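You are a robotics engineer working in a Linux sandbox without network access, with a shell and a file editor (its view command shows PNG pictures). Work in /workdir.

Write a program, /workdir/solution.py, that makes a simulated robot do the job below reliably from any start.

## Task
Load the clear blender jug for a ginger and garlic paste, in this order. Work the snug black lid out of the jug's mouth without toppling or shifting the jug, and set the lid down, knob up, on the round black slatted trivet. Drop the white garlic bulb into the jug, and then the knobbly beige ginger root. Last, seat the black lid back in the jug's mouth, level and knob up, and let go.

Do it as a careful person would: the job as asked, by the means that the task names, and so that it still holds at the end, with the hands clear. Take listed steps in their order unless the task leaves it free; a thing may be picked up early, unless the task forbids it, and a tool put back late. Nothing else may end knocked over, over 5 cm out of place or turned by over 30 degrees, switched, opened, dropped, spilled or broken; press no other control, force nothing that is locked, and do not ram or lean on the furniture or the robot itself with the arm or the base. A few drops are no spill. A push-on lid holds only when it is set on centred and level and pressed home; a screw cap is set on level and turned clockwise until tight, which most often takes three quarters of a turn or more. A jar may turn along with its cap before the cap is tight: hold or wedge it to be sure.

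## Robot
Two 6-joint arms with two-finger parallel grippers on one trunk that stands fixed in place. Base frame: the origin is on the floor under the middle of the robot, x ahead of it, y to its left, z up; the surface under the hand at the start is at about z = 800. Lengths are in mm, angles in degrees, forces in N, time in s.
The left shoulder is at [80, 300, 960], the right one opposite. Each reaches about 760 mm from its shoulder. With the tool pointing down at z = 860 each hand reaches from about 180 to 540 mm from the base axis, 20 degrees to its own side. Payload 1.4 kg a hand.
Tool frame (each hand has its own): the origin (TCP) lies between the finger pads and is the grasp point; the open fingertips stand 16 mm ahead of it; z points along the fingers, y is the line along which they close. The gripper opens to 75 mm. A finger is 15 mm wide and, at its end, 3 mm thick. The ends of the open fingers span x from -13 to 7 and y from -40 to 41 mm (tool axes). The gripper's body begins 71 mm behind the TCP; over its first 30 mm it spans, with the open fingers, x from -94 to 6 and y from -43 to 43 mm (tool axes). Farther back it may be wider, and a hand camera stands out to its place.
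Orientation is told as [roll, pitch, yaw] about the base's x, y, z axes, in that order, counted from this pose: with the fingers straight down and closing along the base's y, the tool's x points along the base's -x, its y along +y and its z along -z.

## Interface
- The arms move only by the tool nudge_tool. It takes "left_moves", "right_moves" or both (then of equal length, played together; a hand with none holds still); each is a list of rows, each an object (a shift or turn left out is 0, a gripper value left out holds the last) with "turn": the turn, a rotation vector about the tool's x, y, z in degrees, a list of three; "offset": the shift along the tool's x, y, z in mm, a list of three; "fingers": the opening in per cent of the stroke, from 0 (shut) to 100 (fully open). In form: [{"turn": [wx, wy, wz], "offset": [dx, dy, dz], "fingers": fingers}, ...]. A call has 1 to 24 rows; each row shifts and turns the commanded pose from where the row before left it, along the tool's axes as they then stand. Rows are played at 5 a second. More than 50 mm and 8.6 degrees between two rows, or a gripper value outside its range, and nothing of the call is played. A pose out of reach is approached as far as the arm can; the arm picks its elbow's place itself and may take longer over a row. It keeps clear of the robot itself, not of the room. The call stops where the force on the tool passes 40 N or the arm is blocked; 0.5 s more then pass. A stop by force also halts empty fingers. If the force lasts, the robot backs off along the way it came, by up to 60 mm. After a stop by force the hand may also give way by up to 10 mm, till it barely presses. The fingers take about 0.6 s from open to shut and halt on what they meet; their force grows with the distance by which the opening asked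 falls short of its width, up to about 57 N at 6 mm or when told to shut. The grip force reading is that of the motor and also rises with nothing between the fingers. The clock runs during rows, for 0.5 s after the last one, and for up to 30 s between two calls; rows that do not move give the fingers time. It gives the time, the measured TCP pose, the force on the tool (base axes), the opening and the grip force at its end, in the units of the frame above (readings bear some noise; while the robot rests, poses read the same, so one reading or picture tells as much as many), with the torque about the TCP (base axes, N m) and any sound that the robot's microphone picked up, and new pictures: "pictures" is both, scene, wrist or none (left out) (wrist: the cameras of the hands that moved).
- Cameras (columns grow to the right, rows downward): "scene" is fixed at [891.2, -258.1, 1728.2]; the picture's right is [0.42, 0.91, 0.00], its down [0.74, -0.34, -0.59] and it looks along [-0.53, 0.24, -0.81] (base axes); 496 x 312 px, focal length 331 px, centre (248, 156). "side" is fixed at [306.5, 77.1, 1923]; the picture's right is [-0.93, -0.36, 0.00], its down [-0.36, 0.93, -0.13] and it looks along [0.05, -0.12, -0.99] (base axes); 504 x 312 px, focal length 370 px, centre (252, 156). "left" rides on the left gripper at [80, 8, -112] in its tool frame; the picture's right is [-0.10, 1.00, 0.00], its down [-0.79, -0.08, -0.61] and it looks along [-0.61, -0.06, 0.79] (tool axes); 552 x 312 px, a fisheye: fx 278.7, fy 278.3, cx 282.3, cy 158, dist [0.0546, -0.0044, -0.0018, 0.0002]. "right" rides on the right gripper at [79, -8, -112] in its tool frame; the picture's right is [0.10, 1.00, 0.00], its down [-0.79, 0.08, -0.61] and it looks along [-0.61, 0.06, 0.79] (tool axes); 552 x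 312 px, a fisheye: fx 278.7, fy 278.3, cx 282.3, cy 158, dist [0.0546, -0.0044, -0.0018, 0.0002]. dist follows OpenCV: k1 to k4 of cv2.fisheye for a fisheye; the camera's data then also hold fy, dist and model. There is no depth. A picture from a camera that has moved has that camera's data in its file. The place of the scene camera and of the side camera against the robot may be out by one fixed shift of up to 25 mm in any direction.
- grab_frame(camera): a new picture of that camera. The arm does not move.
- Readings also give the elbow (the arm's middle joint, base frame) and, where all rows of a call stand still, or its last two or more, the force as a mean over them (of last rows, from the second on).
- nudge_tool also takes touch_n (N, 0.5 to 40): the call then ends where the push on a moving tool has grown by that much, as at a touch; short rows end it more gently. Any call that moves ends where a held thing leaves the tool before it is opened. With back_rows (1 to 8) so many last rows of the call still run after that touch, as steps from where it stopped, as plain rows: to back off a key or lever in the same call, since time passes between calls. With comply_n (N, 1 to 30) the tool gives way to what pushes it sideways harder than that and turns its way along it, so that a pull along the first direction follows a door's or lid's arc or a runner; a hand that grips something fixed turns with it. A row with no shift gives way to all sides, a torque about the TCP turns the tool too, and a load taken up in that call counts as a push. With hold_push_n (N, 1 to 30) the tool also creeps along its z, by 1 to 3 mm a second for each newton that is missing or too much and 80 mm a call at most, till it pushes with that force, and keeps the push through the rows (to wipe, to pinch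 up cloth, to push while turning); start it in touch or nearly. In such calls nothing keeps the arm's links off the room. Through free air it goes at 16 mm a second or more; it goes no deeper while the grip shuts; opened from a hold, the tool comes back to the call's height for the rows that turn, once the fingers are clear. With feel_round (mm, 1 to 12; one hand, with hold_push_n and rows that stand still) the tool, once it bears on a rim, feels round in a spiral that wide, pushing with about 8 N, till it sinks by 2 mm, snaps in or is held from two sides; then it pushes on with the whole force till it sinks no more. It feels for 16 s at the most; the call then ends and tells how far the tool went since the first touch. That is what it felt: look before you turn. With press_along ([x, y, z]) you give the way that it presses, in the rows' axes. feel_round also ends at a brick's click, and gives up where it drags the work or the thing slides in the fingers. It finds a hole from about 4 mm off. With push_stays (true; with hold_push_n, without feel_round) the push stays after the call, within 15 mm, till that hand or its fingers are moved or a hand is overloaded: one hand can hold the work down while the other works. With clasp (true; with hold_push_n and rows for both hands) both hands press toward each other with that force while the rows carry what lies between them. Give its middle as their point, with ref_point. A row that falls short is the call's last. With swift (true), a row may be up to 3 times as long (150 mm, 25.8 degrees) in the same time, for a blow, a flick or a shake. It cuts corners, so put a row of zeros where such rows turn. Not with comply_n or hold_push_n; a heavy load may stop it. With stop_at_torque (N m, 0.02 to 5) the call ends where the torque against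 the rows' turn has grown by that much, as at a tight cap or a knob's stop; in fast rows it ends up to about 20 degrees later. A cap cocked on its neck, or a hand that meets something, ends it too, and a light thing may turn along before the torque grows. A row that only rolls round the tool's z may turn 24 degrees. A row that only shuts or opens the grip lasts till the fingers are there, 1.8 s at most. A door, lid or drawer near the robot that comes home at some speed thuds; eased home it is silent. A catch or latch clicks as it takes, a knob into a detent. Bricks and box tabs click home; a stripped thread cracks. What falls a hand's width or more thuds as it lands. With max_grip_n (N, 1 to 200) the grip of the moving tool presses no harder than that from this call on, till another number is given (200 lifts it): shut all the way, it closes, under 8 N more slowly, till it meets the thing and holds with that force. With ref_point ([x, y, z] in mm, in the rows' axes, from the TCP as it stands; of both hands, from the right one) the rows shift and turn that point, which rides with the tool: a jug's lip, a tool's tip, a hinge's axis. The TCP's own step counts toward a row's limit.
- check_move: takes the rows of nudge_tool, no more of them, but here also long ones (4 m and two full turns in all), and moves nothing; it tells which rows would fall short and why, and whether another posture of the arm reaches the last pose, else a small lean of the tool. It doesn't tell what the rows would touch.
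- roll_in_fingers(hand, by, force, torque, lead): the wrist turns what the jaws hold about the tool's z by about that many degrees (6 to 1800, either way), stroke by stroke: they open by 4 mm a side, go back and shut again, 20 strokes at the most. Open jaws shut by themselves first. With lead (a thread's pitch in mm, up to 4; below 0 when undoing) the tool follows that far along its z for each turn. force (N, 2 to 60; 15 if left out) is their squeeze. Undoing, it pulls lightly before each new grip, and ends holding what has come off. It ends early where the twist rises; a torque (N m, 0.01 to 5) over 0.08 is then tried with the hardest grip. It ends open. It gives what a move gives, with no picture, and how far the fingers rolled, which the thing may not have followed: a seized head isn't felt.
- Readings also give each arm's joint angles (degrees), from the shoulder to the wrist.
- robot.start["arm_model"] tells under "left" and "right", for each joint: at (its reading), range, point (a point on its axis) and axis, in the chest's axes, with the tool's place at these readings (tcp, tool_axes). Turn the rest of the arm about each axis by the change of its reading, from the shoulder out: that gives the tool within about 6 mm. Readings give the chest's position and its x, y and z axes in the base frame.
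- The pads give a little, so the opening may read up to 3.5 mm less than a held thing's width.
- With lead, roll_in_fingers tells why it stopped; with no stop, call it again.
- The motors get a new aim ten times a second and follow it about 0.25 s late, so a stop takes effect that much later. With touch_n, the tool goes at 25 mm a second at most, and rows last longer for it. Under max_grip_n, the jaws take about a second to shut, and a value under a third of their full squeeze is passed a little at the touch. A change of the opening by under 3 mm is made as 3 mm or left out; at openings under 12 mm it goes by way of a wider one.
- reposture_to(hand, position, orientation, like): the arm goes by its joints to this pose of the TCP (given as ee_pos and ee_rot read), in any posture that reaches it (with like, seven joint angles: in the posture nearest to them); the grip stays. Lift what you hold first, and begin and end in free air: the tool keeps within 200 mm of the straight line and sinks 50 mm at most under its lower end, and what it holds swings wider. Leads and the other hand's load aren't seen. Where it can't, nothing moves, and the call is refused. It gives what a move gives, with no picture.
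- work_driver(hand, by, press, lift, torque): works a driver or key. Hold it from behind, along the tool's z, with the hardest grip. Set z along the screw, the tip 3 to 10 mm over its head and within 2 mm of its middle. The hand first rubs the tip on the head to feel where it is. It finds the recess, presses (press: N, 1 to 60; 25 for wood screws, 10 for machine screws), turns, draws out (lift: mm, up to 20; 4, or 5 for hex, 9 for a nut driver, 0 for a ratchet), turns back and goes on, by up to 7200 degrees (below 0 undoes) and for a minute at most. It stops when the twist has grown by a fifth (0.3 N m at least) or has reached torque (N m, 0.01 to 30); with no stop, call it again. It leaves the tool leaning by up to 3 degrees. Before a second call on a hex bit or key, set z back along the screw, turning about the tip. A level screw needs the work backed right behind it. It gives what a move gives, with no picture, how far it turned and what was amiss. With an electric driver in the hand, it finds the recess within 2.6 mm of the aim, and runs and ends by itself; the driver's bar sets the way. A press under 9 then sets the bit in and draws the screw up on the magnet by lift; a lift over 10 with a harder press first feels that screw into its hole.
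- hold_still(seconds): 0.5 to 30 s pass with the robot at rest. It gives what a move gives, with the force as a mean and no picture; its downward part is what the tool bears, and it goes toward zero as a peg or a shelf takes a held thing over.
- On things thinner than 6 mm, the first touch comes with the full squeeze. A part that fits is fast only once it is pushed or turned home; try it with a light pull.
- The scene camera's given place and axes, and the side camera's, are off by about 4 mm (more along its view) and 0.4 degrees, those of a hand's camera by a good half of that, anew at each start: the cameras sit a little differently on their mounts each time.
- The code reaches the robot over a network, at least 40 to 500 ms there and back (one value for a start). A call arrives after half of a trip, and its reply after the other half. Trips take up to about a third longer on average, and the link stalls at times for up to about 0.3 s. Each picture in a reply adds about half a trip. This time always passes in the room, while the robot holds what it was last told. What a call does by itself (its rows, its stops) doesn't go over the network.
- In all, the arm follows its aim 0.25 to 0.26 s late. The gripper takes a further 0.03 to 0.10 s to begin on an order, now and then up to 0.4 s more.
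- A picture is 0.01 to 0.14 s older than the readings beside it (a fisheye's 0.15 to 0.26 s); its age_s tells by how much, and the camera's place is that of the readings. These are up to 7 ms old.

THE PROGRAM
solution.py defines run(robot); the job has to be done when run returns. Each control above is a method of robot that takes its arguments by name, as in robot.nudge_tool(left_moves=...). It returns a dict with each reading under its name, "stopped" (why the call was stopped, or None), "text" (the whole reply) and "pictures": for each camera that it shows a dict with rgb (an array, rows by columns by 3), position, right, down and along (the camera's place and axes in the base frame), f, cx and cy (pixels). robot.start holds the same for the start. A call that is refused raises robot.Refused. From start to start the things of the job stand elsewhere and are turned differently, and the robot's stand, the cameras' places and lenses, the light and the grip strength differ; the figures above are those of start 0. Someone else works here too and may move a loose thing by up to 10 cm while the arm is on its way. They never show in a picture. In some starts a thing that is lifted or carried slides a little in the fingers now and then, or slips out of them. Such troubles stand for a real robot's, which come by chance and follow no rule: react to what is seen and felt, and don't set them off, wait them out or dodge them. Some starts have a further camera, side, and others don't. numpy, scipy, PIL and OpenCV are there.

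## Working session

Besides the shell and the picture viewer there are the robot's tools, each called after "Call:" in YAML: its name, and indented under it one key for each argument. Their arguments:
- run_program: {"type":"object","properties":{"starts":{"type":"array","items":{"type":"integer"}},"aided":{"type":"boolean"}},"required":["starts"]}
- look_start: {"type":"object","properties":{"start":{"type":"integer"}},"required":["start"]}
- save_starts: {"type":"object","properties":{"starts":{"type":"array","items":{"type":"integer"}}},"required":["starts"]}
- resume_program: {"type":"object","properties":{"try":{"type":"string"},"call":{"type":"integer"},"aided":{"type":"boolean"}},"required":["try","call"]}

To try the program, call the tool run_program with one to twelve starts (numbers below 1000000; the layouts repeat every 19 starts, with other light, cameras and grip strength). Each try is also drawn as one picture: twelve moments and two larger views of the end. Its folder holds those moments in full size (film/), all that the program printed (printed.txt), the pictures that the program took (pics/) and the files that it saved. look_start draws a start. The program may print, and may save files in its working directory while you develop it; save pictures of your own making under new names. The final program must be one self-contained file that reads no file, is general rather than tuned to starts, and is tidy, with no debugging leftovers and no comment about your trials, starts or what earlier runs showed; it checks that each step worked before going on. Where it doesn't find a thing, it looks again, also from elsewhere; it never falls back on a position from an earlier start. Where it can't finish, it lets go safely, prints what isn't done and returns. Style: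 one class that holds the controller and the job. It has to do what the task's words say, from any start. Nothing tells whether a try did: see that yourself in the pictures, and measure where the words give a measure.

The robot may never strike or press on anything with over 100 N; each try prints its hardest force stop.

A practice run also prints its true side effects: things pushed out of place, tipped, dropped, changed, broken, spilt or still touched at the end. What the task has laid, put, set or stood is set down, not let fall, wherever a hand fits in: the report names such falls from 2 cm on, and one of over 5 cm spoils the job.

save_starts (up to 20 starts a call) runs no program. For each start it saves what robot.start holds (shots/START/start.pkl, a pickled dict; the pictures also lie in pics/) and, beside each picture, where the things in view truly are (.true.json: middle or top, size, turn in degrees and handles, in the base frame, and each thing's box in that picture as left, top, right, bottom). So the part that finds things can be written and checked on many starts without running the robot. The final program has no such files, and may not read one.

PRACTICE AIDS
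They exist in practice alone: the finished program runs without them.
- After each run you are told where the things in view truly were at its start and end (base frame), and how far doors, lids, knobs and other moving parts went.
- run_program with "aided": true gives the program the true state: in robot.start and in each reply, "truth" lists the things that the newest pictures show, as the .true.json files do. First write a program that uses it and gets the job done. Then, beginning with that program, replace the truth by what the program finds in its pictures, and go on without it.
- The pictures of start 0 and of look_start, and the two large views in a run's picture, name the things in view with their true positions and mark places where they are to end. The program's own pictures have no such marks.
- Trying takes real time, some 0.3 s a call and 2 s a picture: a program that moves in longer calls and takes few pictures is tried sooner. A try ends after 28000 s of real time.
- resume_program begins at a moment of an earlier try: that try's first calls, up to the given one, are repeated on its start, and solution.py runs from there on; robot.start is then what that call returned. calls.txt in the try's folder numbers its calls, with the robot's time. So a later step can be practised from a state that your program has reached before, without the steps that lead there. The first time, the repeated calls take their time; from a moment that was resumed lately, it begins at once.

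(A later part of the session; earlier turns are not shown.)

```bash
cd /workdir; cat src/d_job.py
```

```text
class BlenderJob:
    """The controller and the job."""

    def __init__(self, robot):
        self.robot, self.reading = robot, robot.start
        self.fixed = [name for name in ('scene', 'side') if name in robot.start['pictures']]
        chest, chest_axes = np.array(robot.start['chest position']), np.array(robot.start['chest axes'])
        self.arms = {hand: arm_model(robot.start['arm_model'][hand], chest, chest_axes) for hand in HANDS}
        self.sightings, self.weights, self.known = [], np.zeros((0, 5)), {}
        self.lid_hand, self.lid_seats, self.lid_axis = None, ['jug'], UP
        self.seating_shift, self.released = np.zeros(3), set()
        for hand, arm in self.arms.items():
            side = 1 if hand == 'left' else -1
            arm.q = arm.command = arm.zero
            arm.synced, arm.travel, arm.mount = False, np.zeros(6), np.zeros(3)
            arm.load, arm.weight = np.zeros((0, 4)), 0.
            arm.park = inverse(arm, arm.points[1] + [220, side * 100, 130], aim(side * 22, 25))
        self.note(robot.start)

    # ------------------------------------------------------------ what is known

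    def note(self, reply):
        self.reading = reply
        for hand, arm in self.arms.items():
            rough = np.array(reply[hand + '_joint angles'])[JOINTS]
            q = inverse(arm, *self.read_pose(hand), rough)
            q = rough if q is None else q
            arm.travel, arm.q = arm.travel + np.abs(q - arm.q), q
        return reply

    def read_pose(self, hand):
        frame = Rotation.from_euler('xyz', self.reading[hand + '_ee_rot'], degrees=True).as_matrix()
        return np.array(self.reading[hand + '_ee_pos'], float), frame @ aim(0, 0)

    def opening(self, hand):
        return self.reading[hand + '_grip_width']

    def joints(self, hand):
        return self.arms[hand].q + self.error(hand)

    def pose(self, hand):
        return forward(self.arms[hand], self.joints(hand))[:2]

    def kinship(self, source, q, travel):
        """Covariance of a source's six errors between this state and each sighting's.

        An arm's joints are off by a constant, by a sag that changes slowly with the posture, and
        by play that is forgotten as they move. A fixed camera is off by one shift and turn.
        """
        rows = np.zeros((len(self.sightings), 6))
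        for row, other in zip(rows, self.sightings):
            if other.source == source and source in HANDS:
                row += OFFSET_SPREAD ** 2 + SAG_SPREAD ** 2 * np.exp(-.5 * (norm(q - other.q) / 45) ** 2)
                row += PLAY_SPREAD ** 2 * np.exp(-np.abs(travel - other.travel) / 6)
            elif other.source == source:
                row += MOUNT_SPREAD ** 2
        return rows

    def error(self, source, q=None):
        """The estimated errors of an arm's joints (at these readings) or of a fixed camera's pose."""
        travel = None
        if source in HANDS:
            arm = self.arms[source]
            q = arm.q if q is None else q
            travel = arm.travel + np.abs(q - arm.q)
        pulls = np.reshape([weight @ seen.effect for weight, seen in zip(self.weights, self.sightings)], (-1, 6))
        return -(self.kinship(source, q, travel) * pulls).sum(0)

    def solve(self):
        """Weighs all sightings against each other; tells how far the newest disagrees with the rest."""
        effects = np.array([seen.effect for seen in self.sightings])
        kin = np.array([self.kinship(seen.source, seen.q, seen.travel) for seen in self.sightings])
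        blocks = np.einsum('iaj,ikj,kbj->iakb', effects, kin, effects)
        for (i, a), (k, b) in product(enumerate(self.sightings), repeat=2):
            if a.mark is b.mark:
                blocks[i, :3, k, :3] += np.diag(a.mark.spread ** 2)
        size = 5 * len(effects)
        precision = np.linalg.inv(blocks.reshape(size, size) + block_diag(*[seen.noise for seen in self.sightings]))
        self.weights = (precision @ np.concatenate([seen.value for seen in self.sightings])).reshape(-1, 5)
        return self.weights[-1] @ np.linalg.solve(precision[-5:, -5:], self.weights[-1])

    def place(self, name):
        mark = self.known[name]
        return mark.prior + mark.spread ** 2 * sum(w[:3] for w, seen in zip(self.weights, self.sightings) if seen.mark is mark)

    def record(self, name, cam, seen, height, mark):
        """Takes in a sighting of a marked place, unless it disagrees with the others.

        With a height, what was seen is taken to stand upright at that height.
        """
        sight, distance = unit(seen.centre - cam.position), norm(seen.centre - cam.position)
        hinges, pivots = (cam.hinges, cam.pivots) if cam.source in HANDS else (np.eye(3), cam.position)
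        effect = np.radians(np.hstack([np.cross(hinges, seen.centre - pivots), np.cross(hinges, seen.axis)[:, :2]]).T)
        if cam.source not in HANDS:
            effect = np.hstack([np.eye(5, 3), effect])
        sideways, ranging, leaning = SIGHT_NOISE[name]
        noise = block_diag((sideways + .003 * distance) ** 2 * np.eye(3) + (ranging * distance) ** 2 * np.outer(sight, sight),
                           np.radians(leaning if height and cam.source in HANDS else 90) ** 2 * np.eye(2))
        value = np.r_[seen.centre - [*mark.prior[:2], height or mark.prior[2]], seen.axis[:2]] - effect @ cam.error
        self.sightings.append(Record(source=cam.source, q=cam.q, travel=cam.travel, mark=mark, effect=effect, value=value, noise=noise))
        weights = self.weights
        if self.solve() > 25:
            self.sightings.pop()
            self.weights = weights
            return False
        self.known[name] = mark
        return True

    def take_in(self, name, cam, seen, may_move):
        """Records a sighting at the thing's known place or, if it may have moved, at a new one."""
        height = COLLAR if name == 'jug' else HEIGHT.get(name)
        if name == 'lid':
            height = min((LID_SEATS[seat] for seat in self.lid_seats), key=lambda height: abs(height - seen.centre[2]))
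        askew = name == 'lid' and len(self.lid_seats) > 1 and (lean_of(seen.axis) > 3.5 or abs(seen.centre[2] - height) > 5)
        height, origin = (None, None) if askew else (height, HEIGHT.get(name, height))
        old = self.known.get(name)
        marks = [old] if old is not None and old.origin == origin and seen.score > SCORES[name][0] else []
        if may_move and seen.score > SCORES[name][1]:
            marks.append(Record(origin=origin, prior=np.r_[seen.centre[:2], origin or seen.centre[2]],
                                spread=np.array([100, 100, 100 if askew else 1.5]), votes=np.zeros(72)))
        if not any(self.record(name, cam, seen, height, mark) for mark in marks):
            return False
        if name == 'lid':
            self.lid_axis = seen.axis if askew else UP
        if origin == HEIGHT['jug']:
            self.known['jug'] = self.known[name]
            self.known['jug'].votes += handle_votes(cam, seen.centre + (origin - height) * seen.axis, seen.axis)
        return True

    # ------------------------------------------------------------ moving

    def nudge(self, hand, rows, **options):
        reply = self.note(self.robot.nudge_tool(**{hand + '_moves': rows}, **options))
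        if reply['stopped']:
            self.arms[hand].command, self.arms[hand].synced = self.arms[hand].q, False
        return reply

    def set_fingers(self, hand, opening, **options):
        self.nudge(hand, [{'fingers': float(np.clip(100 * opening / STROKE, 0, 100))}], **options)

    def sync(self, hand):
        """Gives the arm an absolute order in free air, so that its command is known again."""
        arm = self.arms[hand]
        position, frame = forward(arm, arm.q)[:2]
        angles = Rotation.from_matrix(frame @ aim(0, 0)).as_euler('xyz', degrees=True)
        like, command = list(self.reading[hand + '_joint angles']), arm.q
        try:
            reply = self.note(self.robot.reposture_to(hand=hand, position=position.tolist(), orientation=angles.tolist(), like=like))
        except self.robot.Refused:
            return
        arm.command, arm.synced = command, not reply['stopped']

    def sag(self, hand, q):
        """How far each joint has to be led for the tool to bear its weight."""
        position, _, pivots, hinges = forward(self.arms[hand], q)
        return SOFTNESS * self.arms[hand].weight * np.cross(hinges, position - pivots)[:, 2] / 1000

    def follow(self, hand, path, pace, slack=False, **options):
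        """Plays a path of true joint angles at so many mm a row, leading each joint by its friction."""
        arm, path = self.arms[hand], np.array(path)
        poses = [forward(arm, q) for q in path]
        way = np.r_[0, np.cumsum([max(norm(b[0] - a[0]), 6 * norm(turn_of(b[1] @ a[1].T)), 1e-6) for a, b in zip(poses, poses[1:])])]
        count = int(way[-1] / pace + 2.6)
        ease = np.minimum(np.minimum(np.arange(1, count + 1), np.arange(count, 0, -1)), 2.5)
        offset, last, commands = self.error(hand), arm.q, [arm.command]
        lead = np.clip(arm.command - arm.q - self.sag(hand, arm.q), -2.5 * FRICTION, 2.5 * FRICTION) * (not slack)
        for share in np.cumsum(ease) / ease.sum():
            q = np.array([np.interp(share * way[-1], way, column) for column in path.T])
            q = q - self.error(hand, q - offset)
            sense, change = np.sign(q - last), np.abs(q - last)
            lead = lead + (FRICTION * sense - lead) * (1 - np.exp(-change / np.where(lead * sense < FRICTION, .15, 3.)))
            commands.append(np.clip(q + lead + self.sag(hand, q), arm.limits[0] + .5, arm.limits[1] - .5))
            last = q
        rows = []
        for a, b in zip(commands, commands[1:]):
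            (p, R), (p2, R2) = forward(arm, a)[:2], forward(arm, b)[:2]
            parts = int(max(norm(p2 - p) / 45, norm(turn_of(R.T @ R2)) / 7.5)) + 1
            for q in np.linspace(a, b, parts + 1)[1:]:
                p2, R2 = forward(arm, q)[:2]
                rows.append({'offset': (R.T @ (p2 - p)).tolist(), 'turn': turn_of(R.T @ R2).tolist()})
                p, R = p2, R2
        arm.command = commands[-1]
        return not any(self.nudge(hand, rows[i:i + 24], **options)['stopped'] for i in range(0, len(rows), 24))

    def glide(self, hand, position, frame=None, pace=20., **options):
        """Moves the tool on a straight line."""
        arm, path = self.arms[hand], [self.joints(hand)]
        start, start_frame = self.pose(hand)
        swing = np.zeros(3) if frame is None else turn_of(frame @ start_frame.T)
        count = int(max(norm(position - start) / 15, norm(swing) / 4)) + 1
        for share in np.arange(1, count + 1) / count:
            q = inverse(arm, start + share * (position - start), turn(share * swing) @ start_frame, path[-1])
            path += [] if q is None else [q]
        return len(path) > 1 and self.follow(hand, path, pace, **options) and q is not None

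    def settle(self, hand, position, frame, within, pace=20.):
        """Glides to a pose and takes up what the soft joints leave over."""
        for _ in range(4):
            if not self.glide(hand, position, frame, pace):
                return False
            here, here_frame = self.pose(hand)
            if norm(here - position) < within and norm(turn_of(frame @ here_frame.T)) < within:
                break
        return True

    def reach(self, hand, position, frame):
        """Joint angles for a pose that is well within reach, or None."""
        arm = self.arms[hand]
        q = inverse(arm, position, frame, margin=5)
        if q is None:
            return None
        _, shoulder, elbow, wrist = forward(arm, q)[2][:4]
        return q if norm(wrist - shoulder) < .975 * (norm(wrist - elbow) + norm(elbow - shoulder)) else None

    def posts(self, hand, ignore):
        """What the arm has to keep clear of, as upright cylinders (x, y, radius, top)."""
        other = self.arms[HANDS[hand == 'left']]
        tcp, _, pivots, _ = forward(other, other.q)
        posts = [(*tcp[:2], 90, 1500), (*pivots[3][:2], 70, 1500)]
        for name, radius, above in (('jug', 74, 0), ('lid', 74, 28), ('trivet', 90, 0), ('garlic', 25, 22), ('ginger', 48, 16)):
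            if name in self.known and name not in ignore:
                x, y, z = self.place(name)
                posts.append((x, y, radius, z + above))
        if 'jug' in self.known:
            jug, votes = self.place('jug'), self.known['jug'].votes
            handle = level(5 * votes.argmax())
            rival = np.roll(votes, -votes.argmax())[6:-5].max()
            grips = [(85 * handle, 20), (108 * handle, 20)] if votes.max() > 1.4 * rival else [(0, 124)]
            posts += [(*(jug + shift)[:2], radius, jug[2] - 16) for shift, radius in grips]
        return np.array(posts)

    def hand_balls(self, hand, position, frame):
        balls = np.vstack([HAND_BALLS, self.arms[hand].load])
        return np.c_[position + balls[:, :3] @ frame.T, balls[:, 3]]

    def clearance(self, hand, q, posts, counter=COUNTER):
        """The least gap between the arm with its load and the things round it."""
        arm = self.arms[hand]
        position, frame, pivots, _ = forward(arm, q)
        balls = self.hand_balls(hand, position, frame)
        upper_arm = norm(balls[:, None, :3] - np.linspace(pivots[1], pivots[2], 6)).min(1) - balls[:, 3] - 25
        forearm = np.c_[np.vstack([np.linspace(pivots[2], pivots[3], 5)[2:], pivots[4]]), [42] * 4]
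        balls = np.vstack([balls, forearm])
        trunk = np.maximum(balls[:, 0] - arm.points[1][0] - 60, balls[:, 2] - arm.points[1][2]) - balls[:, 3]
        return min(least_gap(balls, posts, counter), trunk.min(), upper_arm.min())

    def overhead(self, hand, point):
        """Joint angles with the tool at a point, as upright as the arm allows."""
        heading = heading_of(point - self.arms[hand].points[0])
        return next((q for tilt in range(10, 85, 3) for q in [self.reach(hand, point, aim(heading, tilt))] if q is not None), None)

    def travel(self, hand, goal, pace=38.):
        """Moves through free air to these joint angles, by the shortest of a few ways that is clear."""
        arm, posts = self.arms[hand], self.posts(hand, ())
        if not arm.synced and self.clearance(hand, self.joints(hand), posts) > 20:
            self.sync(hand)
        here = self.joints(hand)

        def ways_out(q):
            position, frame = forward(arm, q)[:2]
            stops = [inverse(arm, position + 70 * UP, frame, q, 2), self.overhead(hand, np.r_[position[:2], CARRY_HEIGHT])]
            stops += [np.r_[q[0], (q + share * (arm.park - q))[1:]] for share in (.5, 1)]
            return [[]] + [[stop] for stop in stops if stop is not None]
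        routes = [[here, *first, *second, goal] for first, second in product(ways_out(here), ways_out(goal))]
        routes.sort(key=lambda route: norm(np.diff([forward(arm, q)[0] for q in route], axis=0)).sum())
        wanted = min(30, self.clearance(hand, here, posts) - 1, self.clearance(hand, goal, posts) - 1)
        for slack in (0, 8, 16):
            for route in routes:
                path = [here] + [q for a, b in zip(route, route[1:]) for q in np.linspace(a, b, int(norm(b - a) / 4) + 2)[1:]]
                if all(self.clearance(hand, q, posts) > max(wanted - slack, min(wanted, 8)) for q in path):
                    return self.follow(hand, path, pace)
        return False

    def park(self, hand):
        arm = self.arms[hand]
        if not len(arm.load) and norm(self.joints(hand) - arm.park) > 12 and not self.travel(hand, arm.park):
            self.glide(hand, self.pose(hand)[0] + 50 * UP - 30 * self.pose(hand)[1][:, 2])
            self.travel(hand, arm.park)

    # ------------------------------------------------------------ looking

    def look(self, source):
        """A new picture, with its camera where it is estimated to be."""
        if source not in HANDS:
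            cam = camera(self.robot.grab_frame(camera=source)['pictures'][source])
            cam.source, cam.q, cam.travel, cam.error = source, None, None, self.error(source)
            cam.position, cam.axes = cam.position + cam.error[:3], cam.axes @ turn(cam.error[3:]).T
            return cam
        arm = self.arms[source]
        cam = camera(self.nudge(source, [{'offset': [0, 0, 0]}], pictures='wrist')['pictures'][source])
        cam.source, cam.q, cam.travel, cam.error = source, arm.q, arm.travel, self.error(source)
        read_position, read_frame = self.read_pose(source)
        position, frame, cam.pivots, cam.hinges = forward(arm, cam.q + cam.error)
        cam.position = position + frame @ (read_frame.T @ (cam.position - read_position) - arm.mount)
        cam.axes = cam.axes @ read_frame @ frame.T
        hide_gripper(cam, position, frame, self.opening(source))
        return cam

    def view(self, hand, point, distance, elevation, swing=0.):
        """Brings the hand's camera to look down at a point, from about that distance and elevation."""
        arm, posts = self.arms[hand], self.posts(hand, ())
        options = product((0, -.15, .15, -.3, .3, .5), (0, 8, -8, 16, -16, 24, -24), (0, 15, -15, 30, -30, 50, -50))
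        for stretch, rise, aside in sorted(options, key=lambda o: 60 * abs(o[0]) + abs(o[1]) + .6 * abs(o[2])):
            heading, down = heading_of(point - arm.points[0]) + swing + aside, elevation + rise
            frame = aim(heading, 66 - down)
            eye = point - distance * (1 + stretch) * aim(heading, 90 - down)[:, 2]
            q = self.reach(hand, eye - frame @ [80, 0, -112], frame)
            if q is None or self.clearance(hand, q, posts) < 35:
                continue
            if 'jug' in self.known and point[2] < HEIGHT['jug'] - 100:
                line = np.linspace(eye, point, 20)
                if np.any((norm(line[:, :2] - self.place('jug')[:2]) < 95) & (line[:, 2] < HEIGHT['jug'] + 40)):
                    continue
            if self.travel(hand, q):
                return self.look(hand)
        return None

    def measure_mount(self, hand):
        """Finds how the hand's camera sits from where it shows the fingers, held up against the room."""
        arm, best = self.arms[hand], 0
        heading = heading_of(forward(arm, arm.park)[0] - arm.points[0])
        for swing, tilt in ((-.6, 72), (.4, 85), (-1.2, 90)):
            q = self.reach(hand, arm.points[1] + 350 * level(swing * heading) + 210 * UP, aim(swing * heading, tilt))
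            if q is None or not self.travel(hand, q):
                continue
            cam = self.look(hand)
            cam.free[:] = 1
            shift, score = finger_shift(cam, *self.pose(hand), self.opening(hand))
            if score > max(best, .35):
                arm.mount, best = arm.mount + shift, score
            if best > .55:
                break
```

```bash
cd /workdir; cat src/e_steps.py
```

```text
    def spot(self, cam, name, region):
        """What may be the thing in a region of a picture, the likeliest first."""
        if name == 'lid':
            axes = [UP] + [turn(8 * level(heading)) @ UP for heading in range(0, 360, 90) if len(self.lid_seats) > 1 and cam.source in HANDS]
            found = find_lid(cam, region, [LID_SEATS[seat] for seat in self.lid_seats], axes)
        else:
            found = {'jug': find_jug, 'trivet': find_trivet, 'garlic': find_garlic, 'ginger': find_ginger}[name](cam, region)
        if name in ('garlic', 'ginger') and 'jug' in self.known:
            found = [seen for seen in found if norm(at_height(cam, project(cam, seen.centre), COLLAR + 10)[:2] - self.place('jug')[:2]) > 58]
        return sorted(found, key=lambda seen: -seen.score)

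    def sight(self, cam, name, guess):
        """Looks for a thing where it should be and, failing that, round there; takes in what it finds."""
        found = self.spot(cam, name, round_about(guess, 10))[:1]
        if not found or found[0].score < SCORES[name][1] + .1:
            found += self.spot(cam, name, round_about(guess, 130))[:1]
        return next((seen for seen in sorted(found, key=lambda seen: -seen.score) if self.take_in(name, cam, seen, True)), None)

    def confirm(self, name):
        """Whether a fixed camera shows the thing still at its known place."""
        for source in self.fixed:
            cam = self.look(source)
            if any(self.take_in(name, cam, seen, False) for seen in self.spot(cam, name, round_about(self.place(name), 10))[:1]):
                return True
        return False

    def hints(self, name):
        """Places where a thing may be: its last one, then what the fixed cameras show, then the hands'."""
        if name in self.known:
            yield self.place(name)
        for hand in HANDS:
            self.park(hand)
        heights = [LID_SEATS[seat] for seat in self.lid_seats] if name == 'lid' else [COLLAR if name == 'jug' else HEIGHT[name]]

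        def candidates(cam, region):
            return [Record(point=at_height(cam, project(cam, seen.centre), min(heights, key=lambda z: abs(z - seen.centre[2]))),
                           score=seen.score, source=cam.source) for seen in self.spot(cam, name, region) if seen.score > .2]
        found, tried = [hint for source in self.fixed for hint in candidates(self.look(source), WORKSPACE)], []
        for hint in found:
            hint.votes = hint.score + max([0] + [o.score for o in found if o.source != hint.source and norm(o.point - hint.point) < 50])
        for hint in sorted(found, key=lambda hint: -hint.votes):
            if len(tried) < 3 and all(norm(hint.point - point) > 60 for point in tried):
                tried.append(hint.point)
                yield hint.point
        for point in spots(WORKSPACE, max(heights), 240):
            hand = self.nearest_hand(point)
            self.park(HANDS[hand == 'left'])
            cam = self.view(hand, point, 400, 45) if point[2] > COLLAR + 100 else self.view(hand, point, 480, 62)
            for hint in candidates(cam, round_about(point, 200))[:1] if cam else ():
                if hint.score > SCORES[name][0] and inside(hint.point, WORKSPACE, 60):
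                    yield hint.point

    def nearest_hand(self, point):
        return min(HANDS, key=lambda hand: norm(point - self.arms[hand].points[1]) + 1000 * len(self.arms[hand].load))

    def locate(self, name, hand=None):
        """Finds a thing with a hand's camera. Gives the hand that looks at it and the sighting."""
        for point in self.hints(name):
            looker = hand or self.nearest_hand(point)
            self.park(HANDS[looker == 'left'])
            if name == 'jug':
                cam = self.view(looker, np.r_[point[:2], COLLAR + 30], 380, 42)
            else:
                cam = self.view(looker, point, *((340, 35) if point[2] > COLLAR + 100 else (300, 55)))
            seen = cam and self.sight(cam, name, point)
            if seen:
                return looker, seen
        return None, None

    def recheck(self, name):
        """Makes sure of a target's place while one hand waits with its load."""
        if self.confirm(name):
            return True
        hand, seen = self.locate(name)
        if seen:
            self.park(hand)
        return bool(seen)

    def let_go(self, hand):
        """Opens the hand and draws it back."""
        arm = self.arms[hand]
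        self.set_fingers(hand, STROKE)
        arm.load, arm.weight = np.zeros((0, 4)), 0.
        position, frame = self.pose(hand)
        self.glide(hand, position + 30 * UP - 35 * frame[:, 2], frame, 10)

    # ------------------------------------------------------------ the lid

    def seat_of(self, name):
        return self.place(name) + (LID_SEATS[name] - HEIGHT[name]) * UP

    def outward(self, hand, point):
        return heading_of(point - self.arms[hand].points[0])

    def knob_grip(self, hand, centre, axis, tilt):
        """The tool's pose with the fingertips down beside the knob of a lid."""
        heading, lean = self.outward(hand, centre), turn_between(UP, axis)
        frame = lean @ aim(heading, tilt)
        return centre + lean @ (KNOB_FOOT * UP + 2 * level(heading)) - frame @ TIP, frame

    def lid_tilt(self, hand, target):
        """The least tilt of the tool with which it can hold the lid on and over its place and the target."""
        poses = [(centre + lift * UP, axis) for centre, axis in ((self.place('lid'), self.lid_axis), (target, UP)) for lift in (0, LID_LIFT)]
        return next((tilt for tilt in range(40, 72, 2)
                     if all(self.reach(hand, *self.knob_grip(hand, *pose, tilt)) is not None for pose in poses)), None)

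    def holds_knob(self, hand):
        return 40 < self.opening(hand) < 58

    def held_lid(self, hand, guess):
        """The held lid's centre and axis in the tool frame, as its camera shows them near a guess."""
        cam = halved(self.look(hand))
        position, frame = self.pose(hand)
        pivots = [frame @ turn([0, angle, 0]) for angle in (0, -8, 8, -16, 16)]
        poses = [(position + frame @ TIP + pivot @ (guess.centre - TIP), pivot @ guess.axis) for pivot in pivots]
        found = [fit_shape(cam, *poses[0], SHAPES['lid'], 6.)] + search_shape(cam, SHAPES['lid'], poses, 12, 6., 3)
        seen = max(found, key=lambda seen: seen.score)
        if seen.score < .3:
            return guess
        return Record(centre=frame.T @ (seen.centre - position), axis=frame.T @ seen.axis, score=seen.score)

    def take_lid(self, hand, target):
        """Grips the lid by its knob and draws it straight up. Gives its pose in the tool frame, or None."""
        arm = self.arms[hand]
        tilt = self.locate('lid', hand)[1] and self.lid_tilt(hand, target)
        if not tilt:
            return None
        start, views = self.place('lid'), []
        for gap in (90, 45, 16):
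            position, frame = self.knob_grip(hand, self.place('lid'), self.lid_axis, tilt)
            hover = position + gap * unit(.7 * UP - level(heading_of(frame[:, 2])))
            q = inverse(arm, hover, frame)
            if q is None or not (self.glide(hand, hover, frame) if views else self.travel(hand, q)):
                return None
            views.append(self.sight(self.look(hand), 'lid', self.place('lid')))
            if norm(self.place('lid') - start) > 20:
                return None
        if not any(views[1:]):
            return None
        centre = self.place('lid')
        position, frame = self.knob_grip(hand, centre, self.lid_axis, tilt)
        if not (self.settle(hand, position + 5 * UP, frame, 1.5, 8) and self.settle(hand, position, frame, 1.5, 4)):
            return None
        self.set_fingers(hand, 0, max_grip_n=200)
        if not self.holds_knob(hand):
            self.let_go(hand)
            return None
        position, frame = self.pose(hand)
        held = self.held_lid(hand, Record(centre=frame.T @ (centre - position), axis=frame.T @ self.lid_axis))
        arm.load = np.c_[held.centre + 58 * circle(held.axis, 12), [16] * 12]
        arm.weight, self.lid_seats = WEIGHT['lid'], list(LID_SEATS)
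        del self.known['lid']
        if self.glide(hand, position + 20 * UP, frame, 3) and self.glide(hand, position + LID_LIFT * UP, frame, 8) and self.holds_knob(hand):
            return held
        self.glide(hand, position, frame, 6)
        self.let_go(hand)
        return None

    def lid_pose(self, hand, held, centre):
        """The tool's pose that has the held lid level, with its centre at a point."""
        frame = self.pose(hand)[1]
        frame = turn_between(frame @ held.axis, UP) @ frame
        frame = turn([0, 0, self.outward(hand, centre) - heading_of(frame[:, 2])]) @ frame
        return centre - frame @ held.centre, frame

    def lid_shaft(self, hand, held, centre):
        """Where the lid goes up and down near a low place: short of it, clear of what may overhang the far side."""
        heading, posts = self.outward(hand, centre), self.posts(hand, ())
        for back, aside in product((50, 80, 25, 0), (0, 40, -40)):
            foot = np.r_[centre[:2], LID_SEATS['trivet'] + LID_LIFT] - back * level(heading) + aside * level(heading + 90)
            shaft = np.linspace(foot, [*foot[:2], HEIGHT['jug'] + LID_LIFT], 4)
            stops = [inverse(self.arms[hand], *self.lid_pose(hand, held, point)) for point in shaft]
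            if all(q is not None and self.clearance(hand, q, posts) > 12 for q in stops):
                return list(shaft[[0, -1]])
        return [np.r_[centre[:2], height + LID_LIFT] for height in (LID_SEATS['trivet'], HEIGHT['jug'])]

    def carry_lid(self, hand, held, seat):
        """Carries the lid level to just above a seat, over the jug's height unless both ends are near and low."""
        position, frame = self.pose(hand)
        here = position + frame @ held.centre
        low, stops = [point[2] < HEIGHT['jug'] - 20 for point in (here, seat)], []
        if not (all(low) and norm((seat - here)[:2]) < 160):
            stops += self.lid_shaft(hand, held, here) if low[0] else [np.r_[here[:2], HEIGHT['jug'] + LID_LIFT]]
            stops += self.lid_shaft(hand, held, seat)[::-1] if low[1] else []
        stops += [] if stops and low[1] else [seat + LID_LIFT * UP]
        return all(self.glide(hand, *self.lid_pose(hand, held, stop), 28) and self.holds_knob(hand) for stop in stops)

    def lower_lid(self, hand, held, seat, within):
        """Lowers the lid onto a seat till that bears it, and presses it home if it has sunk all the way."""
        self.settle(hand, *self.lid_pose(hand, held, seat + 28 * UP), 2.5, 12)
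        held = self.held_lid(hand, held)
        if not (self.holds_knob(hand) and self.settle(hand, *self.lid_pose(hand, held, seat + 17 * UP), within, 5)):
            return False
        pose = self.lid_pose(hand, held, seat)
        self.glide(hand, *pose, 3)
        for push in (1.5, PRESS) if seat[2] > HEIGHT['jug'] - 20 else (1.5,):
            self.arms[hand].weight = -push
            self.glide(hand, *pose, 3)
            if self.pose(hand)[0][2] > pose[0][2] + 5:
                break
        self.arms[hand].weight = 0.
        self.follow(hand, [self.joints(hand)] * 2, 3, slack=True)
        self.let_go(hand)
        return True

    def rescue_lid(self, hand, held):
        """After a carry that failed: sets the lid down on the trivet if it is still held."""
        seat = self.seat_of('trivet')
        if not (self.holds_knob(hand) and self.carry_lid(hand, held, seat) and self.lower_lid(hand, held, seat, 3)):
            position, frame = self.pose(hand)
            if self.holds_knob(hand):
                self.glide(hand, position + (LID_SEATS['counter'] - (position + frame @ held.centre)[2]) * UP, frame, 8, touch_n=8)
            self.let_go(hand)

    def lid_lies_on(self, hand, name):
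        """Looks whether the lid lies level, knob up and centred on the trivet, or home in the jug."""
        seat = self.seat_of(name)
        for gap in (50, 110):
            position, frame = self.knob_grip(hand, seat, UP, lean_of(-self.pose(hand)[1][:, 2]))
            self.glide(hand, position + gap * unit(.6 * UP - level(heading_of(frame[:, 2]))), frame)
            cam = self.look(hand)
            seen = next(iter(self.spot(cam, 'lid', round_about(seat, 10))), None)
            if seen and seen.score > SCORES['lid'][0]:
                miss = seen.centre - seat
                sideways, upward, lean = (6, 3.5, 3) if name == 'jug' else (22, 6, 5)
                lies = norm(miss[:2]) < sideways and abs(miss[2]) < upward and lean_of(seen.axis) < lean
                if lies:
                    self.lid_seats = [name]
                elif name == 'jug' and lean_of(seen.axis) > 2:
                    self.seating_shift += 3 * unit(seen.axis * [1, 1, 0])
                self.take_in('lid', cam, seen, True)
                return lies
        return False

    def move_lid(self, onto):
        """Takes the lid from where it lies and sets it on the trivet or into the jug."""
        hand = self.lid_hand
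        held = self.locate(onto, hand)[1] and self.take_lid(hand, self.seat_of(onto))
        if not held:
            return False
        for _ in range(3):
            seat = self.seat_of(onto)
            if not (self.carry_lid(hand, held, seat) and self.recheck(onto)):
                break
            if norm(self.seat_of(onto) - seat) < 15:
                seat, within = (self.seat_of(onto) + self.seating_shift, 1.2) if onto == 'jug' else (self.seat_of(onto), 3)
                if self.lower_lid(hand, held, seat, within):
                    return self.lid_lies_on(hand, onto)
                break
        self.rescue_lid(hand, held)
        return False

    # ------------------------------------------------------------ the food

    def plan_pinch(self, hand, name, balls, near):
        """The best pinch that is in reach and clear, and close to a frame if one is given."""
        posts, centre, options = self.posts(hand, (name,)), self.place(name), []
        outward = self.outward(hand, centre)
        leans = [(turn(-lean * level(outward + 90)) @ turn(aside * level(outward)), .1 * abs(lean - 10) + .1 * abs(aside))
                 for lean, aside in product(range(-20, 46, 5), (0, -12, 12, -24, 24))]
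        for (cost, heading, middle, width), flip in product(pinches(balls), (-360, -180, 0)):
            for lean, effort in leans if abs(heading + flip - outward) < 110 else ():
                frame = lean @ aim(heading + flip, 0)
                total = cost + effort + .04 * abs(heading + flip - outward) + (5 if name == 'garlic' else 20) * abs(frame[2, 1])
                options.append((total + (0 if near is None else 7 * norm((frame - near).ravel())), frame, middle, width))
        for _, frame, middle, width in sorted(options, key=lambda option: option[0]):
            tips = COUNTER + 4 + abs(frame[2, 1]) * width / 2 + 5 * abs(frame[2, 0])
            position = centre + [*middle, 0] + frame[:, 2] * ((tips - centre[2]) / frame[2, 2] - TIP[2])
            hover = position + 75 * unit(UP - frame[:, 2])
            if norm(hover - 180 * frame[:, 2] - self.arms[hand].points[1]) > 580:
                continue
            if min(least_gap(self.hand_balls(hand, point, frame), posts, COUNTER - 25) for point in (position, hover)) < 10:
                continue
            if all(q is not None and self.clearance(hand, q, posts, COUNTER - 25) > 10
                   for point in (hover, position) for q in [self.reach(hand, point, frame)]):
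                return Record(position=position, frame=frame, hover=hover, opening=min(width + 26, STROKE))
        return None

    def holds_food(self, hand):
        return self.opening(hand) > 14

    def pick(self, name):
        """Pinches a piece of food and lifts it. Gives the hand and its pinch, or None twice."""
        hand, seen = self.locate(name)
        pinch = None
        for _ in range(4):
            pinch = seen and self.plan_pinch(hand, name, seen.balls, pinch and pinch.frame)
            if not pinch:
                return None, None
            here, frame = self.pose(hand)
            if norm(here - pinch.hover) < 30 and norm(turn_of(pinch.frame @ frame.T)) < 25:
                break
            seen = self.travel(hand, self.reach(hand, pinch.hover, pinch.frame)) and self.sight(self.look(hand), name, self.place(name))
        else:
            return None, None
        self.set_fingers(hand, pinch.opening)
        if not (self.settle(hand, (pinch.position + pinch.hover) / 2, pinch.frame, 4, 15) and self.settle(hand, pinch.position, pinch.frame, 4, 10)):
            self.let_go(hand)
            return None, None
        self.set_fingers(hand, 0, max_grip_n=FOOD_GRIP)
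        position, frame = self.pose(hand)
        arm = self.arms[hand]
        centres = self.place(name) + seen.balls * [1, 1, 0]
        arm.load, arm.weight = np.c_[(centres - position) @ frame, seen.balls[:, 2]], WEIGHT[name]
        pinch.middle = frame.T @ (self.place(name) - position)
        if self.holds_food(hand) and self.glide(hand, pinch.hover, frame, 12) and self.holds_food(hand):
            del self.known[name]
            return hand, pinch
        self.put_back(hand, pinch)
        return None, None

    def put_back(self, hand, pinch):
        """After a carry that failed: sets the food down where it was, if it is still held."""
        if self.holds_food(hand):
            if norm(self.pose(hand)[0] - pinch.position) > 90:
                self.travel(hand, self.reach(hand, pinch.hover, pinch.frame), 25)
            self.glide(hand, pinch.position, pinch.frame, 10)
        self.let_go(hand)

    def carry_food(self, hand, pinch):
        """Brings the held food high over the jug's mouth."""
        for _ in range(3):
            jug = self.place('jug')
            q = self.overhead(hand, np.r_[jug[:2], CARRY_HEIGHT])
            if q is None or not (self.travel(hand, q, 25) and self.holds_food(hand) and self.recheck('jug')):
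                return False
            if norm(self.place('jug') - jug) < 15:
                frame = self.pose(hand)[1]
                return self.settle(hand, np.r_[self.place('jug')[:2], CARRY_HEIGHT - 20] - frame @ pinch.middle, frame, 5, 15)
        return False

    def lies_in_jug(self, name):
        """Looks into the jug from the side for a piece of food, with one hand and then the other."""
        for hand in sorted(HANDS, key=lambda hand: hand == self.lid_hand):
            self.park(HANDS[hand == 'left'])
            cam = self.view(hand, np.r_[self.place('jug')[:2], COLLAR + 30], 380, 42)
            if cam and shows_in_jug(cam, name, self.place('jug')):
                return True
        return False

    def drop_in(self, name):
        """Picks a piece of food off the counter and drops it through the jug's mouth."""
        hand, pinch = self.pick(name)
        if not hand:
            return name in self.released and self.lies_in_jug(name)
        self.released.add(name)
        if not self.carry_food(hand, pinch):
            self.put_back(hand, pinch)
            return False
        position, frame = self.pose(hand)
        load, self.arms[hand].load = self.arms[hand].load, np.zeros((0, 4))
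        posts = self.posts(hand, ())
        depth = next((depth for depth in range(60, 0, -5) if least_gap(self.hand_balls(hand, position - depth * UP, frame), posts, COUNTER) > 6), 0)
        self.arms[hand].load = load
        self.glide(hand, position - depth * UP, frame, 10)
        self.let_go(hand)
        return self.lies_in_jug(name)

    # ------------------------------------------------------------ the job

    def prepare(self):
        """Lifts the hands off the counter and measures how their cameras sit."""
        for hand in HANDS:
            self.glide(hand, self.pose(hand)[0] + 90 * UP, pace=30)
        for hand in HANDS:
            self.set_fingers(hand, STROKE)
            self.measure_mount(hand)

    def survey(self):
        """Sights the closed jug with every camera, which ties them all to one frame, and picks the lid's hand."""
        first = self.locate('lid')[0]
        if not first:
            return False
        for hand in sorted(HANDS, key=lambda hand: hand != first):
            if hand != first and not self.locate('lid', hand)[1]:
                return False
            cam = self.view(hand, self.place('lid'), 240, 28)
            if cam:
                self.sight(cam, 'lid', self.place('lid'))
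            self.park(hand)
        for source in self.fixed:
            cam = self.look(source)
            for seen in self.spot(cam, 'lid', round_about(self.place('lid'), 10))[:1]:
                self.take_in('lid', cam, seen, False)
        self.lid_hand = self.locate('trivet')[0]
        return self.lid_hand is not None

    def run(self):
        steps = [('finding the jug and the trivet', self.survey),
                 ('setting the lid on the trivet', lambda: self.move_lid('trivet')),
                 ('dropping the garlic into the jug', lambda: self.drop_in('garlic')),
                 ('dropping the ginger into the jug', lambda: self.drop_in('ginger')),
                 ('seating the lid in the jug', lambda: self.move_lid('jug'))]
        self.prepare()
        while steps and any(steps[0][1]() for _ in range(TRIES)):
            steps.pop(0)
        for hand in HANDS:
            self.park(hand)
        print('Not done: ' + '; '.join(label for label, _ in steps) + '.' if steps else 'The jug is loaded and closed.')


def run(robot):
    BlenderJob(robot).run()
```

```bash
cd /workdir; cat dev/wrap.py dev/build.sh dev/lib.py dev/ed.py
```

```text
import job,pickle,traceback,time,numpy as np
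from job import *
np.set_printoptions(precision=1,suppress=True,linewidth=250)
NAMES={'lid':'blender lid','trivet':'trivet','garlic':'garlic bulb','ginger':'ginger root','jug':'blender jug'}
def origin(T,name):
    t=T.get(NAMES['lid' if name=='held' else name])
    if t is None: return np.full(3,np.nan)
    if name in('lid','held'): return np.array(t['handles'][0])*.0+np.array(t['centre'])+(np.array(t['centre'])-t['handles'][0])*.5*0-[0,0,7.4]
    if name=='jug':
        a=np.radians(t['yaw']);return np.array(t['centre'])-25*np.array([np.cos(a),np.sin(a),0])+[0,0,102.5]
    return np.array(t['centre'])+[0,0,9 if name=='trivet' else 0]
class Proxy:
    def __init__(s,robot): s.r=robot;s.start=robot.start;s.Refused=robot.Refused;s.n=0;s.T={};s.t=0;s.take(robot.start);s.f=open('log.txt','w')
    def take(s,r):
        s.t=r.get('time',s.t)
        for t in r.get('truth') or []: s.T[t['name']]=t
    def say(s,*a): print(f'{s.n:3d} {s.t:5.1f}',*a,file=s.f,flush=True)
    def __getattr__(s,n):
        def f(**k):
            s.n+=1
            try: r=getattr(s.r,n)(**k)
            except s.Refused as e: s.say('REFUSED',n,str(e)[:200]);raise
            s.take(r)
            if r.get('stopped'): s.say('STOPPED',n,r['stopped'])
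            for l in r.get('text','').split('\n'):
                if 'sound' in l.lower() or 'thud' in l: s.say('SOUND',l[:150])
            return r
        return f
class Dev(BlenderJob):
    def __init__(s,robot):
        s.D=dict(sight=[],moves=[],cams=[],held=[]);s.depth=0;super().__init__(robot)
    def truth(s):
        T=s.robot.T;return ' '.join(f"{k}:{origin(T,k)}/{T[n].get('tilt')}".replace('. ',' ') for k,n in NAMES.items() if n in T and k in('lid','jug'))
    def look(s,source):
        cam=super().look(source);cam.n=s.robot.n
        d={k:v for k,v in vars(cam).items() if k not in('rgb','edges','power','free')};d['T']=dict(s.robot.T)
        if source in HANDS: d['pose']=s.pose(source);d['w']=s.opening(source);d['lag']=s.arms[source].command-s.arms[source].q
        d['places']={k:s.place(k) for k in s.known};s.D['cams'].append(d)
        return cam
    def take_in(s,name,cam,seen,*a,**k):
        old=s.known.get(name);ok=super().take_in(name,cam,seen,*a,**k);t=origin(s.robot.T,name)
        hv=''
        if ok and 'jug' in s.known and s.known[name] is s.known['jug']:
            v=s.known['jug'].votes;hv='handle %d(%s) %.2f/%.2f'%((5*v.argmax()+180)%360-180,s.robot.T.get('blender jug',{}).get('yaw'),v.max(),np.roll(v,-v.argmax())[6:-5].max())
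        s.robot.say(f'  see {name} {cam.source} sc {seen.score:.2f} d {norm(seen.centre-cam.position):.0f} raw-true',seen.centre-t+[0,0,179*(name=='jug')],'lean %.1f'%lean_of(seen.axis),
            ('est-true %s'%(s.place(name)-t)+(' NEW' if s.known[name] is not old else '')) if ok else 'REJECTED',hv)
        s.D['sight'].append(dict(name=name,n=cam.n,seen=seen,ok=ok));return ok
    def follow(s,hand,path,pace,*a,**k):
        arm=s.arms[hand];q0,c0,sy=arm.q,arm.command,arm.synced;want=path[-1]-s.error(hand,path[-1]-s.error(hand))
        ok=super().follow(hand,path,pace,*a,**k)
        s.D['moves'].append(dict(hand=hand,q0=q0,c0=c0,want=want,cmd=arm.command,q=arm.q,synced=sy and ok,path=np.array(path),pace=pace,F=s.reading[hand+'_contact_force'],Tq=s.reading[hand+'_wrist_torque'],weight=getattr(arm,'weight',0),n=s.robot.n,load=s.opening(hand)<55))
        return ok
def trace(name):
    base=getattr(BlenderJob,name)
    def f(s,*a,**k):
        r=base(s,*a,**k);hand=a[0] if a and isinstance(a[0],str) and a[0] in HANDS else None
        if name in('glide','settle'):
            s.robot.say(' ',name,hand[0],np.asarray(a[1]),'miss',s.pose(hand)[0]-a[1],'F',s.reading[hand+'_contact_force'],'' if r else 'FAIL') if name=='glide' or not r else 0
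        elif name=='travel': s.robot.say('  travel',hand[0],s.pose(hand)[0],'tilt %.0f'%lean_of(-s.pose(hand)[1][:,2]),'' if r else 'FAIL')
        elif name=='set_fingers': s.robot.say('  fingers',a[1],'->',s.opening(hand),s.reading[hand+'_grip_force'])
        elif name=='measure_mount': s.robot.say('mount',hand,s.arms[hand].mount)
        elif name=='held_lid':
            p,R=s.pose(hand);s.robot.say('  held',*(['NONE'] if not r else [r.centre,'ax',np.degrees(r.axis),'sc %.2f'%getattr(r,'score',0),'est-true',p+R@r.centre-origin(s.robot.T,'lid'),'lean %.1f'%lean_of(R@r.axis)]),s.truth())
        elif name=='plan_pinch': s.robot.say('  plan',*(['NONE'] if not r else [r.position,'z',r.frame[:,2]*57.3,'closing %.0f'%heading_of(r.frame[:,1]),'open %.0f'%r.opening]))
        else: s.robot.say(name,[x for x in a if isinstance(x,str)],'->',r if isinstance(r,(bool,int,float,np.bool_)) else r is not None,s.truth() if 'lid' in name else '')
        return r
    setattr(Dev,name,f)
for n in 'glide settle travel set_fingers measure_mount held_lid plan_pinch survey move_lid drop_in take_lid lid_tilt lies_in_jug lid_lies_on recheck confirm carry_lid lower_lid rescue_lid put_back carry_food'.split():
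    if hasattr(BlenderJob,n): trace(n)
def run(robot):
    P=Proxy(robot);J=Dev(P);t=time.process_time()
    try: J.run()
    except Exception: P.say(traceback.format_exc());print(traceback.format_exc()[-600:])
    P.say('END cpu %.0f'%(time.process_time()-t),'err',J.error('left'),J.error('right'))
    J.D['model']=robot.start['arm_model'];J.D['mount']={h:J.arms[h].mount for h in HANDS};pickle.dump(J.D,open('log.pkl','wb'))
#!/bin/bash
cd /workdir/src; cat a_head.py b_vision.py c_things.py d_job.py e_steps.py > /workdir/dev/job.py
python -m py_compile /workdir/dev/job.py
if [ "$1" = final ]; then cp /workdir/dev/job.py /workdir/solution.py; else printf "import sys\nsys.path.insert(0,'/workdir/dev')\nfrom wrap import run\n" > /workdir/solution.py; fi
import sys,pickle,glob,json,time,os
for _f in ('a_head','b_vision','c_things'): exec(compile(open(f'/workdir/src/{_f}.py').read(),_f,'exec'))
np.set_printoptions(precision=1,suppress=True,linewidth=200)
def canvas(cam,S=1.5,g=.65):
    return cv2.resize((255*(cam.rgb[:,:,::-1]/255.)**g).astype('uint8'),None,fx=S,fy=S,interpolation=cv2.INTER_CUBIC)
def draw(im,cam,P,S=1.5,col=(0,255,0)):
    for u in project(cam,np.asarray(P)):
        if abs(u).max()<5000: cv2.circle(im,(int((u[0]+.5)*S-.5),int((u[1]+.5)*S-.5)),1,col,-1)
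def sheet(ims,cols,out='/workdir/pics/a.png'):
    h,w=ims[0].shape[:2];ims=[cv2.resize(i,(w,h)) for i in ims]
    while len(ims)%cols: ims.append(ims[0]*0)
    cv2.imwrite(out,np.vstack([np.hstack(ims[i:i+cols]) for i in range(0,len(ims),cols)]))
NAMES={'lid':'blender lid','trivet':'trivet','garlic':'garlic bulb','ginger':'ginger root','jug':'blender jug'}
def cams(run):
    D=pickle.load(open(f'/workdir/runs/{run}/log.pkl','rb'));fs=sorted(f for f in glob.glob(f'/workdir/runs/{run}/pics/*.png') if not os.path.basename(f).startswith('000'))
    assert len(fs)==len(D['cams']),(len(fs),len(D['cams']))
    for f,d in zip(fs,D['cams']): d['file']=f
    return D
def load(d,p=None):
    cam=camera(dict(rgb=cv2.imread(d['file'])[:,:,::-1],position=d['position'],right=d['axes'][0],down=d['axes'][1],along=d['axes'][2],f=d['focal'][0],fy=d['focal'][1],cx=d['middle'][0],cy=d['middle'][1],dist=d['dist']))
    for k,v in d.items(): setattr(cam,k,v)
    if 'pose' in d: hide_gripper(cam,*d['pose'],d['w'])
    return cam
def crop(im,cam,p,half,S,size=330):
    u=(project(cam,np.asarray(p,float))+.5)*S;h=int(half*scale_at(cam,np.asarray(p,float))*S)
    return cv2.resize(cv2.getRectSubPix(im,(2*h,2*h),(float(u[0]),float(u[1]))),(size,size),interpolation=cv2.INTER_AREA)
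def sub(f,a,b):
    f='/workdir/src/'+f if '/' not in f else f
    s=open(f).read();assert s.count(a)==1,(f,a[:60],s.count(a));open(f,'w').write(s.replace(a,b))
```

```bash
cd /workdir; cat dev/j3.py; grep -n "lies_in_jug\|drop_in\|move_lid\|SOUND\|END" runs/009_start*/log.txt | head -40; ls runs/009_start2 runs/009_start2/pics | head -100 | tr '\n' ' '
```

```text
from lib import *
ims=[]
for run in sys.argv[1:]:
  D=cams(run);k=0
  for d in D['cams']:
    if d['source'] in HANDS and 'jug' in d['places'] and 'garlic' not in d['places'] and d['n']>75 and d['w']>70:
        j=d['places']['jug'];b=np.r_[j[:2],COLLAR+30]
        if abs(norm(d['position']-b)-380)<130 and k<2:
            cam=load(d);k+=1;f=sorted(find_garlic(cam,round_about(b,45),COLLAR+22),key=lambda s:-s.score)[0]
            im=canvas(cam,4,.7);draw(im,cam,f.centre+outline(cam,f.centre,f.axis,SHAPES['garlic'])[0],4)
            c=crop(im,cam,b,90,4,260);cv2.putText(c,'%.2f'%f.score,(3,15),0,.6,(0,255,255));ims.append(c)
sheet(ims,6)
runs/009_start14/log.txt:54: 51  97.6 move_lid ['trivet'] -> False lid:[ 629     2  1004.6]/0 jug:[ 630     0  1005.5]/0
runs/009_start14/log.txt:99: 92 183.9 move_lid ['trivet'] -> True lid:[557  219  829.6]/0 jug:[ 630     0  1005.5]/0
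runs/009_start14/log.txt:119:109 219.1 SOUND heard: thud
runs/009_start14/log.txt:123:111 228.6 lies_in_jug ['garlic'] -> False 
runs/009_start14/log.txt:124:111 228.6 drop_in ['garlic'] -> False 
runs/009_start14/log.txt:144:138 287.1 lies_in_jug ['garlic'] -> False 
runs/009_start14/log.txt:145:138 287.1 drop_in ['garlic'] -> False 
runs/009_start14/log.txt:165:165 348.0 lies_in_jug ['garlic'] -> False 
runs/009_start14/log.txt:166:165 348.0 drop_in ['garlic'] -> False 
runs/009_start14/log.txt:186:192 411.0 lies_in_jug ['garlic'] -> False 
runs/009_start14/log.txt:187:192 411.0 drop_in ['garlic'] -> False 
runs/009_start14/log.txt:207:219 471.6 lies_in_jug ['garlic'] -> False 
runs/009_start14/log.txt:208:219 471.6 drop_in ['garlic'] -> False 
runs/009_start14/log.txt:209:219 471.6 END cpu 58 err [ 1.3 -0.  -0.  -2.   1.4 -3.1] [-0.5  0.1 -0.2  0.7  1.4 -0.4]
runs/009_start2/log.txt:65: 63  93.3 move_lid ['trivet'] -> True lid:[478  236  829.6]/0 jug:[ 530     0  1005.5]/0
runs/009_start2/log.txt:85: 80 122.0 SOUND heard: thud
runs/009_start2/log.txt:89: 82 130.1 lies_in_jug ['garlic'] -> False 
runs/009_start2/log.txt:90: 82 130.1 drop_in ['garlic'] -> False 
runs/009_start2/log.txt:113:111 180.0 lies_in_jug ['garlic'] -> False 
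runs/009_start2/log.txt:114:111 180.0 drop_in ['garlic'] -> False 
runs/009_start2/log.txt:137:140 230.9 lies_in_jug ['garlic'] -> False 
runs/009_start2/log.txt:138:140 230.9 drop_in ['garlic'] -> False 
runs/009_start2/log.txt:167:173 287.6 lies_in_jug ['garlic'] -> False 
runs/009_start2/log.txt:168:173 287.6 drop_in ['garlic'] -> False 
runs/009_start2/log.txt:191:202 338.8 lies_in_jug ['garlic'] -> False 
runs/009_start2/log.txt:192:202 338.8 drop_in ['garlic'] -> False 
runs/009_start2/log.txt:193:202 338.8 END cpu 46 err [ 0.   0.4  0.4  0.7  2.8 -1.5] [ 1.2 -0.7 -0.6 -2.4 -1.7 -1.4]
runs/009_start7/log.txt:64: 62 107.0 move_lid ['trivet'] -> True lid:[443  145  829.6]/0 jug:[ 580   -50  1005.5]/0
runs/009_start7/log.txt:85: 80 141.8 SOUND heard: thud
runs/009_start7/log.txt:89: 82 150.0 lies_in_jug ['garlic'] -> False 
runs/009_start7/log.txt:90: 82 150.0 drop_in ['garlic'] -> False 
runs/009_start7/log.txt:109:107 201.7 lies_in_jug ['garlic'] -> False 
runs/009_start7/log.txt:110:107 201.7 drop_in ['garlic'] -> False 
runs/009_start7/log.txt:129:132 255.8 lies_in_jug ['garlic'] -> False 
runs/009_start7/log.txt:130:132 255.8 drop_in ['garlic'] -> False 
runs/009_start7/log.txt:149:157 308.8 lies_in_jug ['garlic'] -> False 
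runs/009_start7/log.txt:150:157 308.8 drop_in ['garlic'] -> False 
runs/009_start7/log.txt:169:182 362.5 lies_in_jug ['garlic'] -> False 
runs/009_start7/log.txt:170:182 362.5 drop_in ['garlic'] -> False 
runs/009_start7/log.txt:171:182 362.5 END cpu 55 err [-0.8  0.7  0.1  1.   0.5 -3.5] [ 1.1 -0.8 -0.5 -1.6  0.9 -0.6]
runs/009_start2: calls.txt film film.png log.pkl log.txt pics printed.txt solution.py  runs/009_start2/pics: 000_left.json 000_left.png 000_right.json 000_right.png 000_scene.json 000_scene.png 000_side.json 000_side.png 007_left.json 007_left.png 012_right.json 012_right.png 016_scene.json 016_scene.png 017_side.json 017_side.png 019_left.json 019_left.png 022_left.json 022_left.png 026_right.json 026_right.png 028_right.json 028_right.png 031_scene.json 031_scene.png 032_side.json 032_side.png 033_scene.json 033_scene.png 034_side.json 034_side.png 036_left.json 036_left.png 039_left.json 039_left.png 041_left.json 041_left.png 044_left.json 044_left.png 046_left.json 046_left.png 048_left.json 048_left.png 057_left.json 057_left.png 065_scene.json 065_scene.png 067_left.json 067_left.png 077_left.json 077_left.png 080_scene.json 080_scene.png 081_side.json 081_side.png 083_right.json 083_right.png 086_right.json 086_right.png 095_scene.json 095_scene.png 102_scene.json 102_scene.png 103_side.json 103_side.png 105_left.json 105_left.png 107_left.json 107_left.png 111_right.json 111_right.png 114_right.json 114_right.png 117_left.json 117_left.png 120_left.json 120_left.png 122_left.json 122_left.png 125_right.json 125_right.png 128_right.json 128_right.png 131_left.json 131_left.png 134_left.json 134_left.png 136_scene.json 
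```

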